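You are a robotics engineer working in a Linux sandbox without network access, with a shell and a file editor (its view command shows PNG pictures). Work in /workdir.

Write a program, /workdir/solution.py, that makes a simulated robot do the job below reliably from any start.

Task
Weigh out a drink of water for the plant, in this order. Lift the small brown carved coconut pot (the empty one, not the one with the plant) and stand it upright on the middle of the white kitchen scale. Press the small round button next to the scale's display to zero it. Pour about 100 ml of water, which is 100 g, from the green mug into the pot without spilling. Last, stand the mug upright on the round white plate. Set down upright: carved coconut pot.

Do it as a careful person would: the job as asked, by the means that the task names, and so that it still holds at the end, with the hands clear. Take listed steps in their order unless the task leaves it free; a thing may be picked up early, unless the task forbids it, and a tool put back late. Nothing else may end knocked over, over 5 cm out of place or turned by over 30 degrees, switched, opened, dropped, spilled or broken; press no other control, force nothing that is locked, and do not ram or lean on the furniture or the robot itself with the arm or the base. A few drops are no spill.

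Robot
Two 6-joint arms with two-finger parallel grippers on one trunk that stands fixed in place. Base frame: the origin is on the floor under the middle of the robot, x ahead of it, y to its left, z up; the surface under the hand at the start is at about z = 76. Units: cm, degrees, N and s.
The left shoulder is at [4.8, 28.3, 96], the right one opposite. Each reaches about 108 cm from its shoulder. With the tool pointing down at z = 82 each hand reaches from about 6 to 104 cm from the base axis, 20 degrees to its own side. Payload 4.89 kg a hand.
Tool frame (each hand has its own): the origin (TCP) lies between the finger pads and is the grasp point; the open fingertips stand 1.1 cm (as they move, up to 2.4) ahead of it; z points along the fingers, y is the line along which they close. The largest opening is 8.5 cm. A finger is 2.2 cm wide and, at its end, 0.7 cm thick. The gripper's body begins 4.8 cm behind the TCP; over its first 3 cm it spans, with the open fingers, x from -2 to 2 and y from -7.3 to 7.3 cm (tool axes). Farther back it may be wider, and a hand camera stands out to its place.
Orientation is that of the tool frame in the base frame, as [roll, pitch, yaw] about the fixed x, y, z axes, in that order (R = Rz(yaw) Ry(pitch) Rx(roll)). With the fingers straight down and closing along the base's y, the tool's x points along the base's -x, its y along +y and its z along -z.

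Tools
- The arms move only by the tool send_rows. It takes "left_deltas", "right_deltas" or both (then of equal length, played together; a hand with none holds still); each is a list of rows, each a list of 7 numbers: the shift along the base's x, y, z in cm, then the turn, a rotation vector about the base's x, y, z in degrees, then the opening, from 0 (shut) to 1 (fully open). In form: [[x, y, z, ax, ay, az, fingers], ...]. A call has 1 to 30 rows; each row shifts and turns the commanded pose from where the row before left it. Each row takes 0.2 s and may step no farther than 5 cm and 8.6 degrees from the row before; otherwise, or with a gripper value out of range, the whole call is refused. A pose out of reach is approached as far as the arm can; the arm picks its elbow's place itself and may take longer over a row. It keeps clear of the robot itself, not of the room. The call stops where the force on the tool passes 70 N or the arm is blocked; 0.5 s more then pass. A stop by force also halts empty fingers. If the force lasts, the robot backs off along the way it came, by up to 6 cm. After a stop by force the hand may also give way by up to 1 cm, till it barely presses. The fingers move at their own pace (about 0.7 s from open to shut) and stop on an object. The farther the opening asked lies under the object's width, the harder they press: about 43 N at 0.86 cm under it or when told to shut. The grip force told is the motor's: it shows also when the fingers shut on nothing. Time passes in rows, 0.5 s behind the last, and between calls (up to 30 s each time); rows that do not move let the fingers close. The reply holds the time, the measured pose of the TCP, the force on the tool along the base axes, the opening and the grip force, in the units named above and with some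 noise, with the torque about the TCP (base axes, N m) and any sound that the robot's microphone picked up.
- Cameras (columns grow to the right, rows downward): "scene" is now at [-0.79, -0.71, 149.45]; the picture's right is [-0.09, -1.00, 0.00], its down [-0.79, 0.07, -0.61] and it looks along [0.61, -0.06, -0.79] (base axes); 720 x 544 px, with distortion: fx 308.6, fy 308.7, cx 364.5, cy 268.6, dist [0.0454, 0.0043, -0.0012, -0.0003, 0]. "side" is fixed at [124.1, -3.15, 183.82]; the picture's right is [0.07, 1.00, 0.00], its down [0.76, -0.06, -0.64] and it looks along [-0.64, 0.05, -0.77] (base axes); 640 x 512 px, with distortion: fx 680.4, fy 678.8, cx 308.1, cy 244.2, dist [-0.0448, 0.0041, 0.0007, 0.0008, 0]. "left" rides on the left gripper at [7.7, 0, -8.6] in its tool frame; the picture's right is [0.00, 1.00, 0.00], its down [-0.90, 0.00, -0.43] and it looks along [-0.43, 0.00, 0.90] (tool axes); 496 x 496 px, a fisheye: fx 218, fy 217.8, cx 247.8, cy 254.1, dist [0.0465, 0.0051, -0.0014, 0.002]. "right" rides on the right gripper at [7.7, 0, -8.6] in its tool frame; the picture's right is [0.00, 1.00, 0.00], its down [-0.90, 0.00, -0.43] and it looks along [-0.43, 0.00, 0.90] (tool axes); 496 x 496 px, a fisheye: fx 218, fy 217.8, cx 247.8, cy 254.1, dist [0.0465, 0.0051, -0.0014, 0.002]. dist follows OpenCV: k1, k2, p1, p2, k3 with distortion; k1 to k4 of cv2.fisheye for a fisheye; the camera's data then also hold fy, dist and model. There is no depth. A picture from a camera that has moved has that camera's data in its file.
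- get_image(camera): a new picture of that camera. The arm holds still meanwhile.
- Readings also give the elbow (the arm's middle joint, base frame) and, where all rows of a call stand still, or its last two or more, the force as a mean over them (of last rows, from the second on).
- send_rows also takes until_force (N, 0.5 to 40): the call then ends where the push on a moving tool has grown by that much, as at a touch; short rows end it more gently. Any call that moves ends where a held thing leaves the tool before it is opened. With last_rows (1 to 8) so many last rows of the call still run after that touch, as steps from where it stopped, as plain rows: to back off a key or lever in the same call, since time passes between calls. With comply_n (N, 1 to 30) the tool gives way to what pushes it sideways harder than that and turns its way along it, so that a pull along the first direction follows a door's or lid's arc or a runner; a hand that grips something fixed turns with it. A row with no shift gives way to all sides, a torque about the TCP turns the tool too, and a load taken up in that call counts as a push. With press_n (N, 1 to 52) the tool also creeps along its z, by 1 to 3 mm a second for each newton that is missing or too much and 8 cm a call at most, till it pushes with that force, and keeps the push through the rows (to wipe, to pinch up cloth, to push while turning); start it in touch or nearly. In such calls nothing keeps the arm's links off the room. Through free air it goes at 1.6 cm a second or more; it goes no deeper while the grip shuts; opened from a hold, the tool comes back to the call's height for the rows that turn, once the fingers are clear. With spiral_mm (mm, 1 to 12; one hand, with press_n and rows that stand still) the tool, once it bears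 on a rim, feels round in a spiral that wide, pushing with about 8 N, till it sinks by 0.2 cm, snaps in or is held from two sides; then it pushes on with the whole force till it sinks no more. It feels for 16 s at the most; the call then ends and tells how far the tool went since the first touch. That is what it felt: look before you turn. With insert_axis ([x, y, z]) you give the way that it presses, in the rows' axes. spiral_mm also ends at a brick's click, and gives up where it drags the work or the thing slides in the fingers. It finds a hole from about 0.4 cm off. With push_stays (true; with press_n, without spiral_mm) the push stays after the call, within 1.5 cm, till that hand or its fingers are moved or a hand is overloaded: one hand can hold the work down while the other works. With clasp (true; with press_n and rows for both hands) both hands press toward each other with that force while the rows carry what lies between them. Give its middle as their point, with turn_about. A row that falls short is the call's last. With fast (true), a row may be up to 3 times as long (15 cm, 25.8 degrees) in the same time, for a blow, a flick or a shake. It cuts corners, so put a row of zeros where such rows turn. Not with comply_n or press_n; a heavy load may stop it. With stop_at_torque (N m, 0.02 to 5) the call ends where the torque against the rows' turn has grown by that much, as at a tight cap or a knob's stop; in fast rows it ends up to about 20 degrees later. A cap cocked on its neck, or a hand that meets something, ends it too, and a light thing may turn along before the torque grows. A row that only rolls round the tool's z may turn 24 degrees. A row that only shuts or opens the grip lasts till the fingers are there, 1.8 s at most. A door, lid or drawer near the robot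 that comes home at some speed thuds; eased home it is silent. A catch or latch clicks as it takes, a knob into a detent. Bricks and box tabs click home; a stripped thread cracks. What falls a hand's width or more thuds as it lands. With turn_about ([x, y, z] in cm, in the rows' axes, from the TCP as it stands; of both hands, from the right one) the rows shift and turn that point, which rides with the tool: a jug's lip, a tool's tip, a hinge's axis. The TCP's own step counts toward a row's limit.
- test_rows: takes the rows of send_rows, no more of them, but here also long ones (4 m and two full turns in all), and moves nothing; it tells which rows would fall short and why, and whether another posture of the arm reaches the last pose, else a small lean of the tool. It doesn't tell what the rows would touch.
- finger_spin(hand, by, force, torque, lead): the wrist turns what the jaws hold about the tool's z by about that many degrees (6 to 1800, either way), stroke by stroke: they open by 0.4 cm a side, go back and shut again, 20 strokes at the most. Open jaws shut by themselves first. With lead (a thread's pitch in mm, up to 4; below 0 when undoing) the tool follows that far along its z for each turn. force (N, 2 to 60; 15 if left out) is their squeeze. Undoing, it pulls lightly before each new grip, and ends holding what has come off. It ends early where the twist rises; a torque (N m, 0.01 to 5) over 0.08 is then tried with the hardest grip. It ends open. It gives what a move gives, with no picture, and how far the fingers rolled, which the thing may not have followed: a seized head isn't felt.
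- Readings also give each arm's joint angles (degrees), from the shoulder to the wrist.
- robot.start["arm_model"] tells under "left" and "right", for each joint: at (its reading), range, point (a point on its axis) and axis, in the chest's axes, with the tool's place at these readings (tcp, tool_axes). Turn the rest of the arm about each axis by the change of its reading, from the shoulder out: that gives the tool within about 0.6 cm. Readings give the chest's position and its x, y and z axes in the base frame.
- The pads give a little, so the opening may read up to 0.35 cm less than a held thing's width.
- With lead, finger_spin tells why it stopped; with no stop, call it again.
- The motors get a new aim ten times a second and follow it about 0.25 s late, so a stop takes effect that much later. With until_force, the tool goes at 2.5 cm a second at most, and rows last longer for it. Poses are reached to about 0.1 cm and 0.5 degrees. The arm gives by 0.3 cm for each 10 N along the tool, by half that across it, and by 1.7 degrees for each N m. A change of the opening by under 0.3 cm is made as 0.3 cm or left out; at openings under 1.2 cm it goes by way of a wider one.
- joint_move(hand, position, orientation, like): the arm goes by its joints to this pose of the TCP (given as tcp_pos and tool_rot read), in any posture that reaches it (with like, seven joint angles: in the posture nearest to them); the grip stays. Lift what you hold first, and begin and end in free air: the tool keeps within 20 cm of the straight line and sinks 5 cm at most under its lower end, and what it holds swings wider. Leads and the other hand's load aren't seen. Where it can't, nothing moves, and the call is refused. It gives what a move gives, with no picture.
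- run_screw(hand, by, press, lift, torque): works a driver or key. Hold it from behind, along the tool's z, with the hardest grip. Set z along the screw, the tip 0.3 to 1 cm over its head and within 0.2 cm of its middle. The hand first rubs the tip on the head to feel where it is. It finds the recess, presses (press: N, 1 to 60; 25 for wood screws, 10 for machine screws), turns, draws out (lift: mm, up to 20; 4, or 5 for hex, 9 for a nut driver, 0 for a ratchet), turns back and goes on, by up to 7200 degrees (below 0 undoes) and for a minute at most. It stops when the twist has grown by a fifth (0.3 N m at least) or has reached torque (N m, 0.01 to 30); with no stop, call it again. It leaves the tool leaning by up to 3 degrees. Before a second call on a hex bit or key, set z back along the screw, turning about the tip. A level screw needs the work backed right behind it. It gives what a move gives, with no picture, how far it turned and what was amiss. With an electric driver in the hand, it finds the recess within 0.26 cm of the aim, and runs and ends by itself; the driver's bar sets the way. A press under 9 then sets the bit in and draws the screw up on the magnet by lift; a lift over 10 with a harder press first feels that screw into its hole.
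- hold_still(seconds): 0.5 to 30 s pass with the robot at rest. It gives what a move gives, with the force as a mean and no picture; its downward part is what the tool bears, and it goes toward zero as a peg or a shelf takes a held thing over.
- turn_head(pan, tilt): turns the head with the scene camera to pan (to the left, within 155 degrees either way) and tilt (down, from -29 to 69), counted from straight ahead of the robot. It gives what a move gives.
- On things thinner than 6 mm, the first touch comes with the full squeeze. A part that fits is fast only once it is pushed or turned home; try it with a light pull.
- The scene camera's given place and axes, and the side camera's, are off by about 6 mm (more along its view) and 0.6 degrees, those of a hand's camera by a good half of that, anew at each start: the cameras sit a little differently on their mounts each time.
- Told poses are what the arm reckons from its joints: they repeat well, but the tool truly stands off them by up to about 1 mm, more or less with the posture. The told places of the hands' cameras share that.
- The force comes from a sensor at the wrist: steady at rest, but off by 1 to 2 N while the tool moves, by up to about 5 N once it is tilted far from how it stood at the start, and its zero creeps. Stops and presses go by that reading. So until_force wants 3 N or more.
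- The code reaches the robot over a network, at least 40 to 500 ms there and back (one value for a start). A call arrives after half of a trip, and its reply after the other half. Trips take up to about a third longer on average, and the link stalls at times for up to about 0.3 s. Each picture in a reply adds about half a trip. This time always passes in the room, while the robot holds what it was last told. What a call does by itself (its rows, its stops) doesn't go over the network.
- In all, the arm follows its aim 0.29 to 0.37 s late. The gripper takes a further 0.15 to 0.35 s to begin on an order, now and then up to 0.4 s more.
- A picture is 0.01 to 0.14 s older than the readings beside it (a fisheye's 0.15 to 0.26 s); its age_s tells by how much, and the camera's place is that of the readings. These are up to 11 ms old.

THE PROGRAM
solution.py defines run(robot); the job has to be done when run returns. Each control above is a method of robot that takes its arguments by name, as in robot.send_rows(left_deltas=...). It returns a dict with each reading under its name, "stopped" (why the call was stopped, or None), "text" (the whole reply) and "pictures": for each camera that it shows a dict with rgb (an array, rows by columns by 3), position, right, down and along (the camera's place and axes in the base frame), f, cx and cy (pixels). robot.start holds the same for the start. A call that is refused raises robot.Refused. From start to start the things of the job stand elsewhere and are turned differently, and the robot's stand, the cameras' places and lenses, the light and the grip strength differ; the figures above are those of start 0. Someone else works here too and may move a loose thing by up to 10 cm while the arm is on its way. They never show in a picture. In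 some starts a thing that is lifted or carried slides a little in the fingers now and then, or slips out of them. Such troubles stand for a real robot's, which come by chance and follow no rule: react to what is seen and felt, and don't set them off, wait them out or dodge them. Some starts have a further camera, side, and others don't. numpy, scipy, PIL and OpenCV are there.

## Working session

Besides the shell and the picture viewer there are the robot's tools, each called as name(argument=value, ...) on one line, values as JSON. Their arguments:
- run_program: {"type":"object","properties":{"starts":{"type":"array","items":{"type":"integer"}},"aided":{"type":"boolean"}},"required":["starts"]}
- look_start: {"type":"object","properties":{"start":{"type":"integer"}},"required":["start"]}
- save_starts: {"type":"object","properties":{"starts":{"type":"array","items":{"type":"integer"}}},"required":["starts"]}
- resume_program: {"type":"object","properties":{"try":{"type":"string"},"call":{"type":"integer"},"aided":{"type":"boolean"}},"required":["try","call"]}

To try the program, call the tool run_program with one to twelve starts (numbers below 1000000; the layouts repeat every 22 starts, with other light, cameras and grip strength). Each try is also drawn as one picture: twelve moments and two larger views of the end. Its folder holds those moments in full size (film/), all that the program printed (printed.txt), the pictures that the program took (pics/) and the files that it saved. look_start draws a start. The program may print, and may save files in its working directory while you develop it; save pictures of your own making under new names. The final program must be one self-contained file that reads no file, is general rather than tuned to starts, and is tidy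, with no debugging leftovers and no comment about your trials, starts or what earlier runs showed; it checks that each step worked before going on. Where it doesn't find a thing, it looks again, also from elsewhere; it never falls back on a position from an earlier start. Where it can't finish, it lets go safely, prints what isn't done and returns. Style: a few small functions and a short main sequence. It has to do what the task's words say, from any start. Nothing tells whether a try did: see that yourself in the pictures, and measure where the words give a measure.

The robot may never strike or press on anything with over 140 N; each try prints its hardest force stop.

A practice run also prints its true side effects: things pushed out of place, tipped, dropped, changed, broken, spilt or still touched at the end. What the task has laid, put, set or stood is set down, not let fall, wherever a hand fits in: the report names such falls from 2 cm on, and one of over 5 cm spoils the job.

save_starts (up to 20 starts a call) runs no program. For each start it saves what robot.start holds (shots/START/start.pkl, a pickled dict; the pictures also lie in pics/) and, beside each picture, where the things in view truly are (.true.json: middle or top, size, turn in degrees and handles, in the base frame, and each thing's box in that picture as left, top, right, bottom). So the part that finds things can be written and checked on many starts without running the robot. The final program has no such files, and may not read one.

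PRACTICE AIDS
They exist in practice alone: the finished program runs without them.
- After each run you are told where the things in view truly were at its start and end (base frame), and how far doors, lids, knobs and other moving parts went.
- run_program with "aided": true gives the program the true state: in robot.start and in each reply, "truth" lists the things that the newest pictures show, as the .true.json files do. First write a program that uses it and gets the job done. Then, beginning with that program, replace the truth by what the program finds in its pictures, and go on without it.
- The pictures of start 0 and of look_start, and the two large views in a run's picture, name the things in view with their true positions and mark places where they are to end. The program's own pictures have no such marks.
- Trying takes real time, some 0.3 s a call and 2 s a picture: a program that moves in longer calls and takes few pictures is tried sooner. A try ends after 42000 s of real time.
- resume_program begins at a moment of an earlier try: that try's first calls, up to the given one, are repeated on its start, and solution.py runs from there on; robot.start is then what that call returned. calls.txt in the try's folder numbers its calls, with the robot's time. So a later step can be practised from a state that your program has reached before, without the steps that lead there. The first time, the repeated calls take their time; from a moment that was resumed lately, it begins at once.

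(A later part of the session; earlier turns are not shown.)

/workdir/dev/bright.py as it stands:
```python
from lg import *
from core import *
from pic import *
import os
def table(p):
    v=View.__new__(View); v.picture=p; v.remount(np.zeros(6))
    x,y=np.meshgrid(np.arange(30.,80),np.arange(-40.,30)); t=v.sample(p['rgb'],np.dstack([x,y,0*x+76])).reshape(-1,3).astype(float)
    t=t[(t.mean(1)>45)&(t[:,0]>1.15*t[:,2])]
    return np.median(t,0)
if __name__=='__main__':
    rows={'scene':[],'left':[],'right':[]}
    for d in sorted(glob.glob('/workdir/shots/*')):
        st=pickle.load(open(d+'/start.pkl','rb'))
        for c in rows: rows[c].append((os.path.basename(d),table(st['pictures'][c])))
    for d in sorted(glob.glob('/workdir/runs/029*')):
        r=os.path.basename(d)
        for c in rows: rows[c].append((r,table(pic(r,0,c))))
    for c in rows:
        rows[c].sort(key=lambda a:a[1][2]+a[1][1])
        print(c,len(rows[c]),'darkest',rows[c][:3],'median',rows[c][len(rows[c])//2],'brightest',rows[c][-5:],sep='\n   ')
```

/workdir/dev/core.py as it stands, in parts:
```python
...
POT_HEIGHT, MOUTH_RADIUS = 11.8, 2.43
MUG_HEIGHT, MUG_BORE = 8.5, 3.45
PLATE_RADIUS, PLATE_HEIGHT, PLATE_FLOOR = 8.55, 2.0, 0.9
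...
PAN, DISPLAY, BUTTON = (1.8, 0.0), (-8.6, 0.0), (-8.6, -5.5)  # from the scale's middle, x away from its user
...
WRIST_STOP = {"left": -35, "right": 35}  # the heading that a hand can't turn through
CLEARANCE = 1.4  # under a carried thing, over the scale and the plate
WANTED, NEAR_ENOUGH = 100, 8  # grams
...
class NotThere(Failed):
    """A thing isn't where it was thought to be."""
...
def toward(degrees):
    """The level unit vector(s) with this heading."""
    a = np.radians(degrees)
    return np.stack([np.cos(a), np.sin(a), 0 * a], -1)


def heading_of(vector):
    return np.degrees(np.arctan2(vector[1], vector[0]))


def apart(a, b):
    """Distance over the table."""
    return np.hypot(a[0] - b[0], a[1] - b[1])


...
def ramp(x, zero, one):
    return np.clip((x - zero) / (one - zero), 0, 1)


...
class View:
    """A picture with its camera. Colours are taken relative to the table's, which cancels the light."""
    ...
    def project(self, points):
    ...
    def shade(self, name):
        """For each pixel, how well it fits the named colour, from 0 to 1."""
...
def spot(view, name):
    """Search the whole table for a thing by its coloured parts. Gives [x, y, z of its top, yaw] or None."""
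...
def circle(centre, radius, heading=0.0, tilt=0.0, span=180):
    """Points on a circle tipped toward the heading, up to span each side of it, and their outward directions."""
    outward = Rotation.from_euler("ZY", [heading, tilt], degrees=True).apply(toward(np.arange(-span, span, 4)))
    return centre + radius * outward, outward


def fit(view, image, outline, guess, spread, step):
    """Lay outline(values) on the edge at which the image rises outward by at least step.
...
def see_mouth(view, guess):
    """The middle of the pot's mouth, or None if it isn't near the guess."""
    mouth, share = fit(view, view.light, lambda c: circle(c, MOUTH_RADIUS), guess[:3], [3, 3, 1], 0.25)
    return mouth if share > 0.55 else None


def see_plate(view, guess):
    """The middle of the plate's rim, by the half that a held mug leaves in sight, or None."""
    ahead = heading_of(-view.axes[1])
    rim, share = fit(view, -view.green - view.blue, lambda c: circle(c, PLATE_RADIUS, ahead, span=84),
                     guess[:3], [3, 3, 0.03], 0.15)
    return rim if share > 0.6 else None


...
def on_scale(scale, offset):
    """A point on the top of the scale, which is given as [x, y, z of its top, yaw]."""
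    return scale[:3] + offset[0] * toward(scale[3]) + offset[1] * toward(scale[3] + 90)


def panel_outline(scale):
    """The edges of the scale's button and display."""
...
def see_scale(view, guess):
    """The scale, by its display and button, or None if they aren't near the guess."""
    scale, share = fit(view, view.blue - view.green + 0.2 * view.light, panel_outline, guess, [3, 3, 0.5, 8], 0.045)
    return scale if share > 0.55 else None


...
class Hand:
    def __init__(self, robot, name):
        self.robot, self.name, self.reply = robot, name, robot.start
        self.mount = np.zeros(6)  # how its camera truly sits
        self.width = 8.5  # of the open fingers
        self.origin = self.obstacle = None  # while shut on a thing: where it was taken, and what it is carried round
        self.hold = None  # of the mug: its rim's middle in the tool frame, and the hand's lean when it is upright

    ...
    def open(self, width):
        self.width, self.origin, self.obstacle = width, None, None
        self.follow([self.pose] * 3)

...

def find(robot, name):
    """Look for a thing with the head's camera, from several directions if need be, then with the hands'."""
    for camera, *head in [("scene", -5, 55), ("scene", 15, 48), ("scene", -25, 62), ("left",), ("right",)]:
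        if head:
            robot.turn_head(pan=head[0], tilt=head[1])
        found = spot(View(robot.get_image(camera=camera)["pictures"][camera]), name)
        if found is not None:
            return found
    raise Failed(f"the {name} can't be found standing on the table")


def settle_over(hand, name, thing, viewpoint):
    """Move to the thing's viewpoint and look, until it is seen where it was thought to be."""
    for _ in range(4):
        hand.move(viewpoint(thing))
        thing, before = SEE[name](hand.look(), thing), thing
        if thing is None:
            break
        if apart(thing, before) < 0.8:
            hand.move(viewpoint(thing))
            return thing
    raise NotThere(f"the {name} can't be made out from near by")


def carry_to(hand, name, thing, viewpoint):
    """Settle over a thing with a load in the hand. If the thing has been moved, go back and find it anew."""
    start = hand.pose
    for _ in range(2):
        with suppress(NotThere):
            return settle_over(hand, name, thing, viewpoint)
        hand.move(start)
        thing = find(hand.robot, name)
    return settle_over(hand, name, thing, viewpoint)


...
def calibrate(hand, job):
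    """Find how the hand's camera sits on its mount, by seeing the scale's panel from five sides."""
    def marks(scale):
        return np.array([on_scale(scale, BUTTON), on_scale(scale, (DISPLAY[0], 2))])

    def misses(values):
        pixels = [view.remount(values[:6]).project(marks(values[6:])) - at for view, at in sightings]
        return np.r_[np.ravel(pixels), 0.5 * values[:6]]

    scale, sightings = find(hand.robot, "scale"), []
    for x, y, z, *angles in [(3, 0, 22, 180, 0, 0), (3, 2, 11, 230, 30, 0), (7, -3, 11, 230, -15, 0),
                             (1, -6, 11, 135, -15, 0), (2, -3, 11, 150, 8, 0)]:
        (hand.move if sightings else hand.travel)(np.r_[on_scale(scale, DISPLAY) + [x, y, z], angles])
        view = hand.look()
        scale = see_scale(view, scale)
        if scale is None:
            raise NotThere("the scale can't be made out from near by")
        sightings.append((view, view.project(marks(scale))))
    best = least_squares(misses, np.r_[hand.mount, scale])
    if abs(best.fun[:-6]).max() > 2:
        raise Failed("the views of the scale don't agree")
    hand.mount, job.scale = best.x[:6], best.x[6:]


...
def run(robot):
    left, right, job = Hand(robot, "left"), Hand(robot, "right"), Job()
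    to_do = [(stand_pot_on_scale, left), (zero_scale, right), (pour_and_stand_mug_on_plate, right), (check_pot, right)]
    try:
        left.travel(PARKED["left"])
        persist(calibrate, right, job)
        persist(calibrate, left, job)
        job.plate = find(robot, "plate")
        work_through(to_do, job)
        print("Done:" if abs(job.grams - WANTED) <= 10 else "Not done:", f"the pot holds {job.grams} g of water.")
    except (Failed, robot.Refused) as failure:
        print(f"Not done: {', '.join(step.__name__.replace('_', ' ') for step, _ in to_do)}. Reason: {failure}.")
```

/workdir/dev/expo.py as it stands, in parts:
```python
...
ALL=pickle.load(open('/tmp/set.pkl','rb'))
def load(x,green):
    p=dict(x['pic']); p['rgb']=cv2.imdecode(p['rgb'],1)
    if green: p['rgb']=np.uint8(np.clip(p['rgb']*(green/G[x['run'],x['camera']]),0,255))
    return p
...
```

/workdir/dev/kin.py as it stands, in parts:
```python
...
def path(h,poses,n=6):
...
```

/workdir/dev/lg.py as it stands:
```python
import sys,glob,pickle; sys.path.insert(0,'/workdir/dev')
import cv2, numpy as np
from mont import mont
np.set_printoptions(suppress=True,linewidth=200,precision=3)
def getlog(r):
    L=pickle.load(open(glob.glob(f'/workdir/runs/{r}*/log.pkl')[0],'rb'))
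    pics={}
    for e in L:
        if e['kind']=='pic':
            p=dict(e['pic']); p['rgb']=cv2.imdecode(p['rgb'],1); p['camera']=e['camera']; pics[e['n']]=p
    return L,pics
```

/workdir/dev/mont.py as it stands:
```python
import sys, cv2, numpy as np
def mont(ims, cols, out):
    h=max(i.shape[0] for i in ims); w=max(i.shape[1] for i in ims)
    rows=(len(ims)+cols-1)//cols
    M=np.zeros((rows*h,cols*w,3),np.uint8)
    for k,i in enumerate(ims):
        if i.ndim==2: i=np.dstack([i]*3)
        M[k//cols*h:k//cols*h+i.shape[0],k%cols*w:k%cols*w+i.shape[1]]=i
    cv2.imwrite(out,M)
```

View /tmp/r146.png

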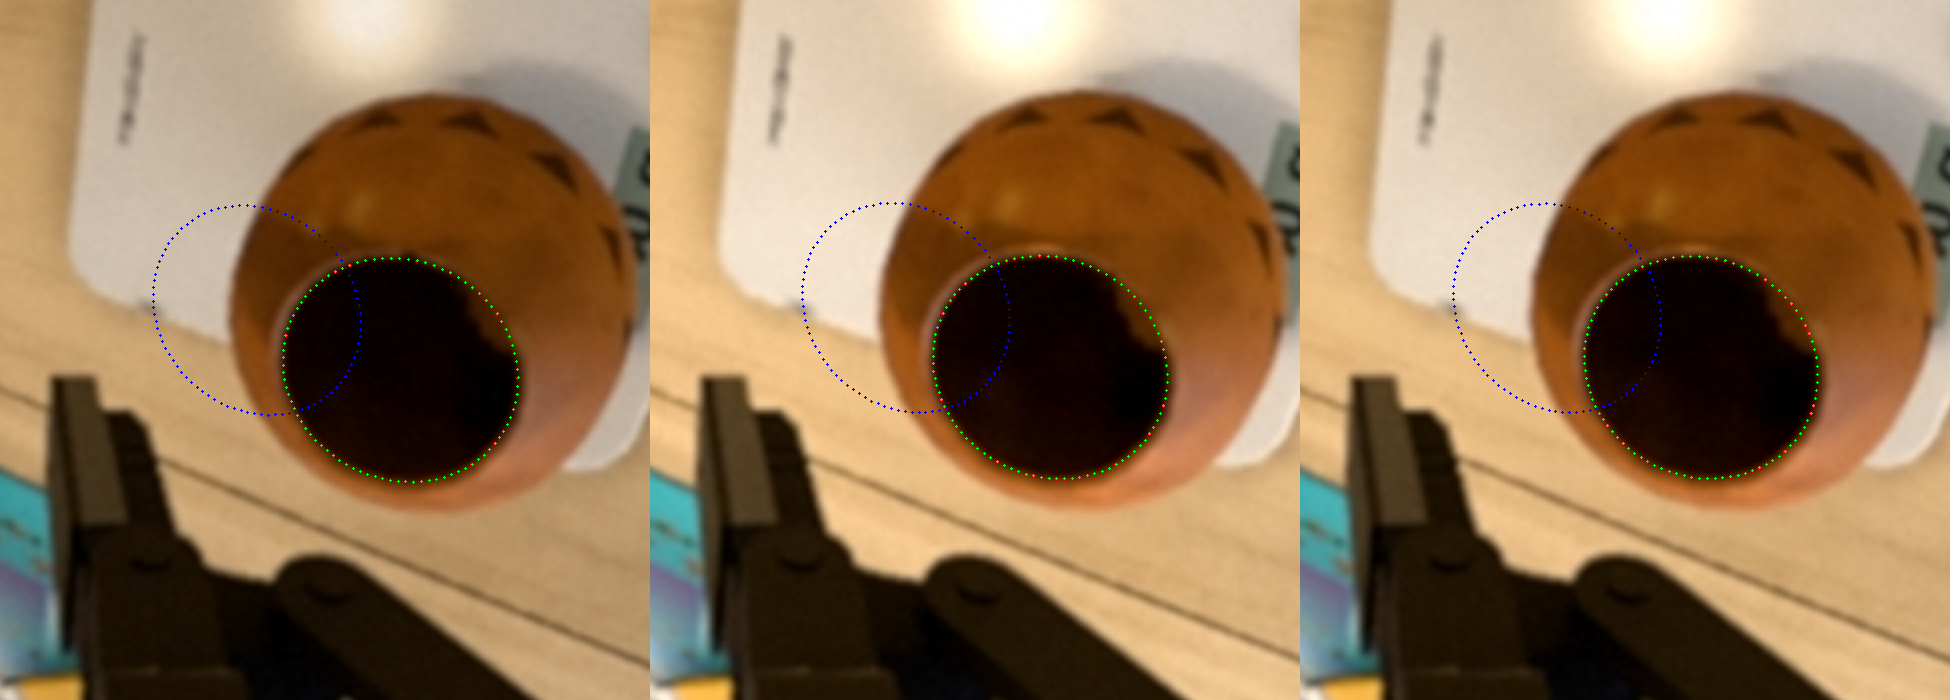

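```bash
cd /workdir/dev; cat > wide.py <<'E'
from expo import *
import time
def raw(k,v,g,W):
    if k=='see_mouth': return fit(v,v.light,lambda c:circle(c,MOUTH_RADIUS),g[:3],[W,W,1],.25)
    if k=='see_mug': return fit(v,v.green-v.blue,lambda c:circle(c,MUG_BORE),g[:3],[W,W,1],.12)
    if k=='see_plate':
        ahead=heading_of(-v.axes[1]); return fit(v,-v.green-v.blue,lambda c:circle(c,PLATE_RADIUS,ahead,span=84),g[:3],[W,W,.03],.15)
    return fit(v,v.blue-v.green+.2*v.light,panel_outline,g,[W,W,.5,8],.045)
def j(i):
    x=ALL[i]; k=x['kind']; v=View(load(x,0),x['mount']); t=x['result']; rng=np.random.default_rng(i)
    g=np.array(x['guess'],float); g2=g.copy(); g2[:2]=t[:2]+4.8*toward(rng.uniform(0,360))[:2]
    far=g.copy(); far[:2]=t[:2]+rng.uniform(9,13)*toward(rng.uniform(0,360))[:2]
    out=[]; t0=time.process_time()
    for q in (g,g2,far):
        r,s=raw(k,v,q,6); out+=[np.linalg.norm((r-t)[:3]),s]
    return out+[(time.process_time()-t0)/3]
if __name__=='__main__':
    for k in ('see_mouth','see_mug','see_plate','see_scale'):
        idx=[i for i,x in enumerate(ALL) if x['kind']==k and x['result'] is not None]
        print(k,'first-guess errors, largest:',np.sort([abs((ALL[i]['result']-ALL[i]['guess'][:len(ALL[i]['result'])] if k!='see_mug' else ALL[i]['result'][:2]-ALL[i]['guess'][:2])[:2]).max() for i in idx])[-6:])
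        with Pool(2) as p: R=np.array(p.map(j,idx))
        for c,name in [(0,'own guess'),(2,'4.8 off')]:
            bad=(R[:,c]>.5)|(R[:,c+1]<=.55)
            print('  ',name,len(idx),'bad',[(ALL[i]['run'],ALL[i]['n'],ALL[i]['caller'][0],*r[c:c+2].round(2).tolist()) for i,r,b in zip(idx,R,bad) if b][:10],bad.sum())
        f=R[:,4]>.7; print('   far: false shares',np.sort(R[f,5])[-5:],'time',R[:,6].mean().round(2),flush=True)
E
OMP_NUM_THREADS=1 timeout 575 python3 wide.py
```

```text
see_mouth first-guess errors, largest: [1.791 1.793 1.816 2.224 2.336 3.002]
   own guess 372 bad [] 0
   4.8 off 372 bad [] 0
   far: false shares [0.533 0.544 0.567 0.644 0.767] time 0.06
see_mug first-guess errors, largest: [1.254 1.276 1.336 1.413 1.48  1.48 ]multiprocessing.pool.RemoteTraceback: 
"""
Traceback (most recent call last):
  File "/workdir/dev/wide.py", line 15, in j
    r,s=raw(k,v,q,6); out+=[np.linalg.norm((r-t)[:3]),s]
                                            ~^~
ValueError: operands could not be broadcast together with shapes (3,) (4,) 
"""

The above exception was the direct cause of the following exception:

Traceback (most recent call last):
  File "/workdir/dev/wide.py", line 21, in <module>
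    with Pool(2) as p: R=np.array(p.map(j,idx))
                                  ~~~~~^^^^^^^
ValueError: operands could not be broadcast together with shapes (3,) (4,) 
```

```bash
cd /workdir/dev; python3 - <<'E'
s=open('wide.py').read()
s=s.replace("np.linalg.norm((r-t)[:3]),s]","np.linalg.norm(r[:3]-t[:3]),s]")
s=s.replace("    return out+[(time.process_time()-t0)/3]","    dt=(time.process_time()-t0)/3; z=r[2]-g[2]; r,s=raw(k,v,far,3)\n    return out+[dt,z,s]")
s=s.replace("'time',R[:,6].mean().round(2)","'dz',R[f][np.argsort(R[f,5])[-5:],7],[(ALL[i]['run'],ALL[i]['n'],ALL[i]['caller'][:2]) for i in np.array(idx)[f][np.argsort(R[f,5])[-3:]]],'narrow false',np.sort(R[:,8])[-5:],'true shares',np.sort(R[:,1])[:6],'time',R[:,6].mean().round(2)")
open('wide.py','w').write(s)
E
OMP_NUM_THREADS=1 timeout 575 python3 wide.py
```

```text
see_mouth first-guess errors, largest: [1.791 1.793 1.816 2.224 2.336 3.002]
   own guess 372 bad [] 0
   4.8 off 372 bad [] 0
   far: false shares [0.533 0.544 0.567 0.644 0.767] dz [-0.023  0.146  0.729 -0.9    2.918] [('020_start112', 21, ['g', 'stand_pot_on_scale']), ('028_start123', 18, ['stand_pot_on_scale', 'pick_pot']), ('015_start64', 40, ['weigh_out_water', 'pour'])] narrow false [0.511 0.556 0.667 0.744 0.778] true shares [0.6   0.711 0.744 0.744 0.744 0.744] time 0.06
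see_mug first-guess errors, largest: [1.254 1.276 1.336 1.413 1.48  1.48 ]
   own guess 186 bad [] 0
   4.8 off 186 bad [] 0
   far: false shares [0.333 0.344 0.367 0.389 0.422] dz [ 0.008 -0.117  0.242  0.017 -0.116] [('028_start133', 35, ['pour_and_stand_mug_on_plate', 'pick_mug']), ('015_start59', 31, ['weigh_out_water', 'pick_mug']), ('020_start110', 29, ['pour_and_stand_mug_on_plate', 'pick_mug'])] narrow false [0.256 0.256 0.278 0.3   0.311] true shares [0.8   0.811 0.811 0.822 0.833 0.833] time 0.06
see_plate first-guess errors, largest: [1.366 1.498 1.505 1.592 1.72  1.847]
   own guess 57 bad [] 0
   4.8 off 57 bad [] 0
   far: false shares [0.262 0.286 0.286 0.333 0.357] dz [ 0.  0.  0. -0.  0.] [('028_start130', 50, ['stand_mug_on_plate', 'carry_to']), ('028_start133', 56, ['stand_mug_on_plate', 'carry_to']), ('028_start126', 47, ['stand_mug_on_plate', 'carry_to'])] narrow false [0.214 0.214 0.214 0.238 0.31 ] true shares [1. 1. 1. 1. 1. 1.] time 0.04
see_scale first-guess errors, largest: [1.815 1.817 1.919 1.949 2.002 2.116]
   own guess 472 bad [] 0
   4.8 off 472 bad [] 0
   far: false shares [0.682 0.692 0.706 0.715 0.729] dz [-0.313  0.061 -0.087  0.11  -0.024] [('015_start62', 34, ['pour', 'carry_to']), ('020_start119', 23, ['g', 'zero_scale']), ('020_start121', 23, ['g', 'zero_scale'])] narrow false [0.636 0.654 0.678 0.678 0.687] true shares [0.645 0.678 0.701 0.701 0.71  0.724] time 0.17
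```

```bash
cd /workdir/dev; cat > wide2.py <<'E'
from expo import *
def variants(v):
    d=v.blue-v.green
    return {'old':(v.shade('blank'),.2),'lin.045':(d+.2*v.light,.045),'lin.06':(d+.2*v.light,.06),'lin0.1':(d+.1*v.light,.045),'clip':(np.clip(d,-.3,.5)+.2*np.clip(v.light,-1.3,1),.05)}
def j(i):
    x=ALL[i]; v=View(load(x,0),x['mount']); t=x['result']; rng=np.random.default_rng(i)
    g=np.array(x['guess'],float); rng.uniform(0,360)
    far=g.copy(); far[:2]=t[:2]+rng.uniform(9,13)*toward(rng.uniform(0,360))[:2]
    out=[]
    for im,step in variants(v).values():
        r,s=fit(v,im,panel_outline,far,[6,6,.5,8],step); out.append([s if apart(r,t)>.7 else 0,*r])
    return out
if __name__=='__main__':
    idx=[i for i,x in enumerate(ALL) if x['kind']=='see_scale' and x['result'] is not None]
    with Pool(2) as p: R=np.array(p.map(j,idx))
    for k,name in enumerate(variants(View(load(ALL[idx[0]],0)))): print(name,(R[:,k,0]>.55).sum(),np.sort(R[:,k,0])[-6:])
    ims=[]
    for a in np.argsort(R[:,1,0])[::-1][:8]:
        x=ALL[idx[a]]; v=View(load(x,0),x['mount']); im=v.picture['rgb'][...,::-1].copy()
        for q in v.project(panel_outline(R[a,1,1:])[0]): cv2.circle(im,tuple(np.int32(q+.5)),1,(0,0,255),-1)
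        ims.append(im)
    mont(ims,4,'/tmp/false.png')
E
OMP_NUM_THREADS=1 timeout 575 python3 wide2.py
```

```text
old 0 [0.374 0.374 0.383 0.449 0.453 0.472]
lin.045 16 [0.654 0.682 0.692 0.706 0.715 0.729]
lin.06 9 [0.593 0.603 0.636 0.64  0.668 0.701]
lin0.1 17 [0.678 0.692 0.701 0.706 0.715 0.799]
clip 10 [0.645 0.664 0.668 0.678 0.706 0.71 ]
```

View /tmp/false.png

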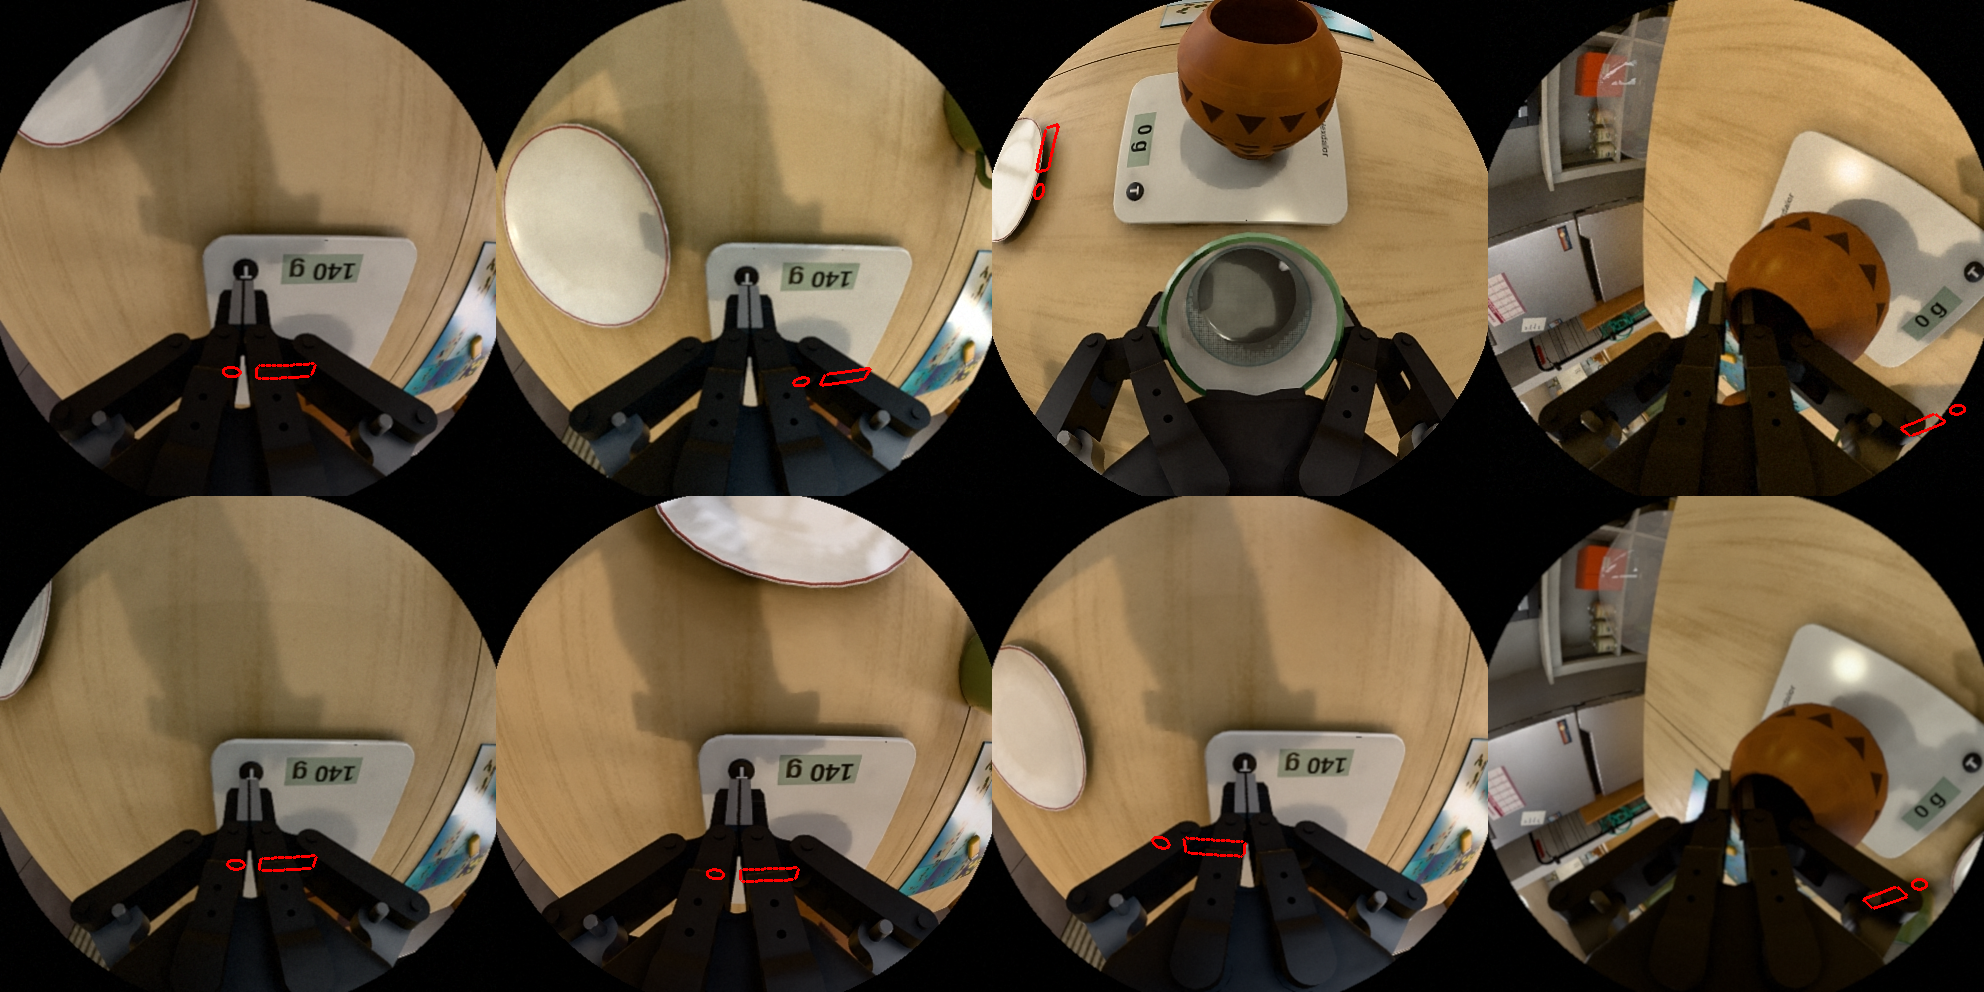

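```bash
cd /workdir/dev; cat > wide3.py <<'E'
from expo import *
def variants(v):
    d=v.blue-v.green
    return {'A':(ramp(v.light,-1.3,-.1)*(d+.2),.045),'B':(ramp(v.light,-1.6,0)*(d+.2),.04),'C':(ramp(v.light,-1.6,-.3)*(d+.3),.045),'D':(ramp(v.light,-2,.2)*(d+.3),.04)}
def j(i):
    x=ALL[i]; v=View(load(x,0),x['mount']); vb=View(load(x,255),x['mount']); t=x['result']; rng=np.random.default_rng(i)
    g=np.array(x['guess'],float); rng.uniform(0,360)
    far=g.copy(); far[:2]=t[:2]+rng.uniform(9,13)*toward(rng.uniform(0,360))[:2]
    out=[]
    for (im,step),(imb,_) in zip(variants(v).values(),variants(vb).values()):
        r,s=fit(v,im,panel_outline,far,[6,6,.5,8],step); r1,s1=fit(v,im,panel_outline,g,[6,6,.5,8],step); r2,s2=fit(vb,imb,panel_outline,g,[6,6,.5,8],step)
        out.append([s if apart(r,t)>.7 else 0,s1,apart(on_scale(r1,PAN),on_scale(t,PAN)),s2,apart(on_scale(r2,PAN),on_scale(t,PAN))])
    return out
if __name__=='__main__':
    idx=[i for i,x in enumerate(ALL) if x['kind']=='see_scale' and x['result'] is not None and (i%2==0 or 'calibrate' not in x['caller'])]
    with Pool(2) as p: R=np.array(p.map(j,idx))
    for k,name in enumerate(variants(View(load(ALL[idx[0]],0)))):
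        ok=R[:,k,3]>.55
        print(name,len(idx),'false',np.sort(R[:,k,0])[-4:],'true',np.sort(R[:,k,1])[:4],'err',np.percentile(R[:,k,2],[50,100]),'| burnt: found',ok.sum(),np.sort(R[:,k,3])[:4],'err',np.percentile(R[ok,k,4],[50,100]))
E
OMP_NUM_THREADS=1 timeout 575 python3 wide3.py
```

```text
A 282 false [0.425 0.439 0.449 0.477] true [0.659 0.706 0.715 0.729] err [0.027 0.301] | burnt: found 275 [0.505 0.528 0.528 0.533] err [0.043 0.37 ]
B 282 false [0.439 0.463 0.495 0.519] true [0.687 0.715 0.715 0.743] err [0.033 0.27 ] | burnt: found 277 [0.505 0.533 0.542 0.547] err [0.045 0.372]
C 282 false [0.435 0.439 0.472 0.481] true [0.593 0.682 0.692 0.706] err [0.039 0.286] | burnt: found 272 [0.453 0.505 0.514 0.514] err [0.053 0.47 ]
D 282 false [0.439 0.463 0.467 0.505] true [0.696 0.696 0.706 0.734] err [0.043 0.233] | burnt: found 277 [0.505 0.528 0.542 0.547] err [0.054 0.36 ]
```

```bash
cd /workdir/dev; python3 - <<'E'
s=open('core.py').read()
def rep(old,new,n=1):
    global s
    assert s.count(old)==n,(old,s.count(old))
    s=s.replace(old,new)
rep('''    scale, share = fit(view, view.blue - view.green + 0.2 * view.light, panel_outline, guess, [3, 3, 0.5, 8], 0.045)
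''','''    whiteness = ramp(view.light, -1.3, -0.1) * (view.blue - view.green + 0.2)
    scale, share = fit(view, whiteness, panel_outline, guess, [NEAR, NEAR, 0.5, 8], 0.045)
''')
rep('[3, 3, 1]','[NEAR, NEAR, 1]',2)
rep('[3, 3, 0.03]','[NEAR, NEAR, 0.03]')
rep('''CLEARANCE = 1.4 ''','''LOOKOUTS = [("scene", -5, 55), ("scene", 15, 48), ("scene", -25, 62), ("left",), ("right",)]  # camera, pan and tilt
NEAR = 6  # how far from its guessed place a close look finds a thing
CLEARANCE = 1.4 ''')
rep('''def find(robot, name):
    """Look for a thing with the head's camera, from several directions if need be, then with the hands'."""
    for camera, *head in [("scene", -5, 55), ("scene", 15, 48), ("scene", -25, 62), ("left",), ("right",)]:
        if head:
            robot.turn_head(pan=head[0], tilt=head[1])
        found = spot(View(robot.get_image(camera=camera)["pictures"][camera]), name)
''','''def find(hand, name):
    """Look for a thing from one lookout after the other. After each miss of the hand's, another comes first."""
    first = hand.misses % len(LOOKOUTS)
    for camera, *head in LOOKOUTS[first:] + LOOKOUTS[:first]:
        if head:
            hand.robot.turn_head(pan=head[0], tilt=head[1])
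        found = spot(View(hand.robot.get_image(camera=camera)["pictures"][camera]), name)
''')
rep('find(hand.robot, ','find(hand, ',4)
rep('find(robot, "plate")','find(right, "plate")')
rep('''    raise NotThere(f"the {name} can't be made out from near by")''','''    hand.misses += 1
    raise NotThere(f"the {name} can't be made out from near by")''')
rep('''            raise NotThere("the scale can't be made out from near by")''','''            hand.misses += 1
            raise NotThere("the scale can't be made out from near by")''')
rep('''        self.width = 8.5  # of the open fingers
''','''        self.misses = 0  # how often it didn't see a thing where it looked for it
        self.width = 8.5  # of the open fingers
''')
open('core.py','w').write(s)
E
awk 'length>120' core.py
cat > lookouts.py <<'E'
from lg import *
from core import *
import os,collections
T={'136':dict(pot=(58.8,20.2),plant=(56,32.5),scale=(60,-5),mug=(30.3,7.3),plate=(35.4,-34)),
   '140':dict(pot=(63.8,15.2),plant=(61,27.5),scale=(65,-10),mug=(45.8,2.3),plate=(50.4,-38.8)),
   '145':dict(pot=(63.8,15.2),plant=(61,27.5),scale=(65,-10),mug=(43.8,-1),plate=(39,-21.2)),
   '138':dict(pot=(63.8,10.2),plant=(61,22.5),scale=(65,-15),mug=(39,-17.6),plate=(47.8,-37.6)),
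   '125':dict(pot=(63.8,15.2),plant=(61,27.5),scale=(65,-10),mug=(41.5,1.6),plate=(47.4,-37.5))}
T['118']=T['140']; T['136']['mug']=(29,9.9)
for d in sorted(glob.glob('/workdir/runs/030*')+glob.glob('/workdir/runs/032*')):
    r=os.path.basename(d); L,P=getlog(r); t=T[r[-3:]]
    ns=[e['n'] for e in L if e['kind']=='spot' and e['name']=='plate']
    for n in ns:
        v=View(P[n]); out=[]
        for name in t:
            f=spot(v,name); out.append(f'{name} '+('-' if f is None else '%.1f'%apart(f,t[name])))
        print(r,n,P[n]['camera'].ljust(5),*out,sep='  ')
E
python3 lookouts.py
```

```text
030_start136  19  scene  pot 0.9  plant 1.0  scale 1.0  mug 1.1  plate 1.0
030_start136  20  scene  pot 1.1  plant 1.1  scale 0.5  mug 1.2  plate 1.5
030_start136  21  scene  pot 0.8  plant 1.0  scale 1.1  mug 1.1  plate 1.2
030_start136  22  left   pot 0.8  plant 0.7  scale 0.7  mug 0.6  plate -
030_start136  23  right  pot 0.7  plant -  scale 0.5  mug 1.1  plate 0.5
030_start138  19  scene  pot 0.9  plant 0.7  scale 0.0  mug 0.8  plate 0.7
030_start138  20  scene  pot 0.9  plant 0.7  scale 0.7  mug 1.2  plate 0.8
030_start138  21  scene  pot 0.9  plant 1.0  scale 0.5  mug 0.6  plate 0.6
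030_start138  22  left   pot 0.9  plant 0.5  scale 0.0  mug 0.1  plate 1.3
030_start140  19  scene  pot 0.7  plant 0.5  scale 1.1  mug 0.8  plate 1.3
030_start140  20  scene  pot 0.7  plant 0.5  scale 1.1  mug 0.7  plate 1.1
030_start140  21  scene  pot 0.7  plant 0.5  scale 1.4  mug 0.8  plate 0.9
030_start140  22  left   pot 0.3  plant 0.5  scale 0.7  mug 0.4  plate 1.1
030_start145  19  scene  pot 1.1  plant 0.7  scale 1.0  mug 0.6  plate 0.6
030_start145  20  scene  pot 0.8  plant 0.7  scale 1.0  mug 0.6  plate 0.3
030_start145  21  scene  pot 1.1  plant 0.7  scale 0.7  mug 0.9  plate 0.6
030_start145  22  left   pot 0.4  plant 0.5  scale 0.5  mug 0.5  plate 0.3
032_start118  19  scene  pot 1.3  plant 1.5  scale 1.1  mug 1.2  plate 1.4
032_start118  20  scene  pot 1.3  plant 1.6  scale 1.0  mug 1.2  plate 0.8
032_start118  21  scene  pot 1.5  plant 2.2  scale 1.4  mug 1.4  plate 1.7
032_start118  22  left   pot 0.4  plant 0.0  scale 1.5  mug 1.1  plate 0.3
032_start125  19  scene  pot 1.7  plant 1.4  scale 2.1  mug 1.5  plate 2.3
032_start125  20  scene  pot 1.8  plant 1.8  scale 2.8  mug 1.9  plate 2.3
032_start125  21  scene  pot 1.4  plant 1.6  scale 2.2  mug 1.2  plate 2.3
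032_start125  22  left   pot 0.4  plant 0.0  scale 0.0  mug 0.1  plate 1.2
032_start140  19  scene  pot 0.7  plant 0.5  scale 1.1  mug 0.8  plate 1.1
032_start140  20  scene  pot 0.7  plant 0.5  scale 1.1  mug 0.7  plate 1.1
032_start140  21  scene  pot 0.7  plant 0.7  scale 1.4  mug 0.8  plate 0.9
032_start140  22  left   pot 0.3  plant 0.5  scale 0.7  mug 0.4  plate 1.1
```

```bash
cd /workdir; cp dev/core.py solution.py; cp dev/core.py dev/core_v5.py; python3 -B -c "import solution"; diff dev/core_v4.py solution.py
```

```text
21a22,23
> LOOKOUTS = [("scene", -5, 55), ("scene", 15, 48), ("scene", -25, 62), ("left",), ("right",)]  # camera, pan and tilt
> NEAR = 6  # how far from its guessed place a close look finds a thing
214c216
<     mouth, share = fit(view, view.light, lambda c: circle(c, MOUTH_RADIUS), guess[:3], [3, 3, 1], 0.25)
---
>     mouth, share = fit(view, view.light, lambda c: circle(c, MOUTH_RADIUS), guess[:3], [NEAR, NEAR, 1], 0.25)
222c224
<                      guess[:3], [3, 3, 0.03], 0.15)
---
>                      guess[:3], [NEAR, NEAR, 0.03], 0.15)
228c230
<     rim, share = fit(view, view.green - view.blue, lambda c: circle(c, MUG_BORE), guess[:3], [3, 3, 1], 0.12)
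---
>     rim, share = fit(view, view.green - view.blue, lambda c: circle(c, MUG_BORE), guess[:3], [NEAR, NEAR, 1], 0.12)
262c264,265
<     scale, share = fit(view, view.blue - view.green + 0.2 * view.light, panel_outline, guess, [3, 3, 0.5, 8], 0.045)
---
>     whiteness = ramp(view.light, -1.3, -0.1) * (view.blue - view.green + 0.2)
>     scale, share = fit(view, whiteness, panel_outline, guess, [NEAR, NEAR, 0.5, 8], 0.045)
329a333
>         self.misses = 0  # how often it didn't see a thing where it looked for it
442,444c446,449
< def find(robot, name):
<     """Look for a thing with the head's camera, from several directions if need be, then with the hands'."""
<     for camera, *head in [("scene", -5, 55), ("scene", 15, 48), ("scene", -25, 62), ("left",), ("right",)]:
---
> def find(hand, name):
>     """Look for a thing from one lookout after the other. After each miss of the hand's, another comes first."""
>     first = hand.misses % len(LOOKOUTS)
>     for camera, *head in LOOKOUTS[first:] + LOOKOUTS[:first]:
446,447c451,452
<             robot.turn_head(pan=head[0], tilt=head[1])
<         found = spot(View(robot.get_image(camera=camera)["pictures"][camera]), name)
---
>             hand.robot.turn_head(pan=head[0], tilt=head[1])
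>         found = spot(View(hand.robot.get_image(camera=camera)["pictures"][camera]), name)
462a468
>     hand.misses += 1
473c479
<         thing = find(hand.robot, name)
---
>         thing = find(hand, name)
498c504
<     scale, sightings = find(hand.robot, "scale"), []
---
>     scale, sightings = find(hand, "scale"), []
504a511
>             hand.misses += 1
522c529
<     mouth, plant, mug = (find(hand.robot, name) for name in ("pot", "plant", "mug"))
---
>     mouth, plant, mug = (find(hand, name) for name in ("pot", "plant", "mug"))
632c639
<     mug = find(hand.robot, "mug")
---
>     mug = find(hand, "mug")
735c742
<         job.plate = find(robot, "plate")
---
>         job.plate = find(right, "plate")
```

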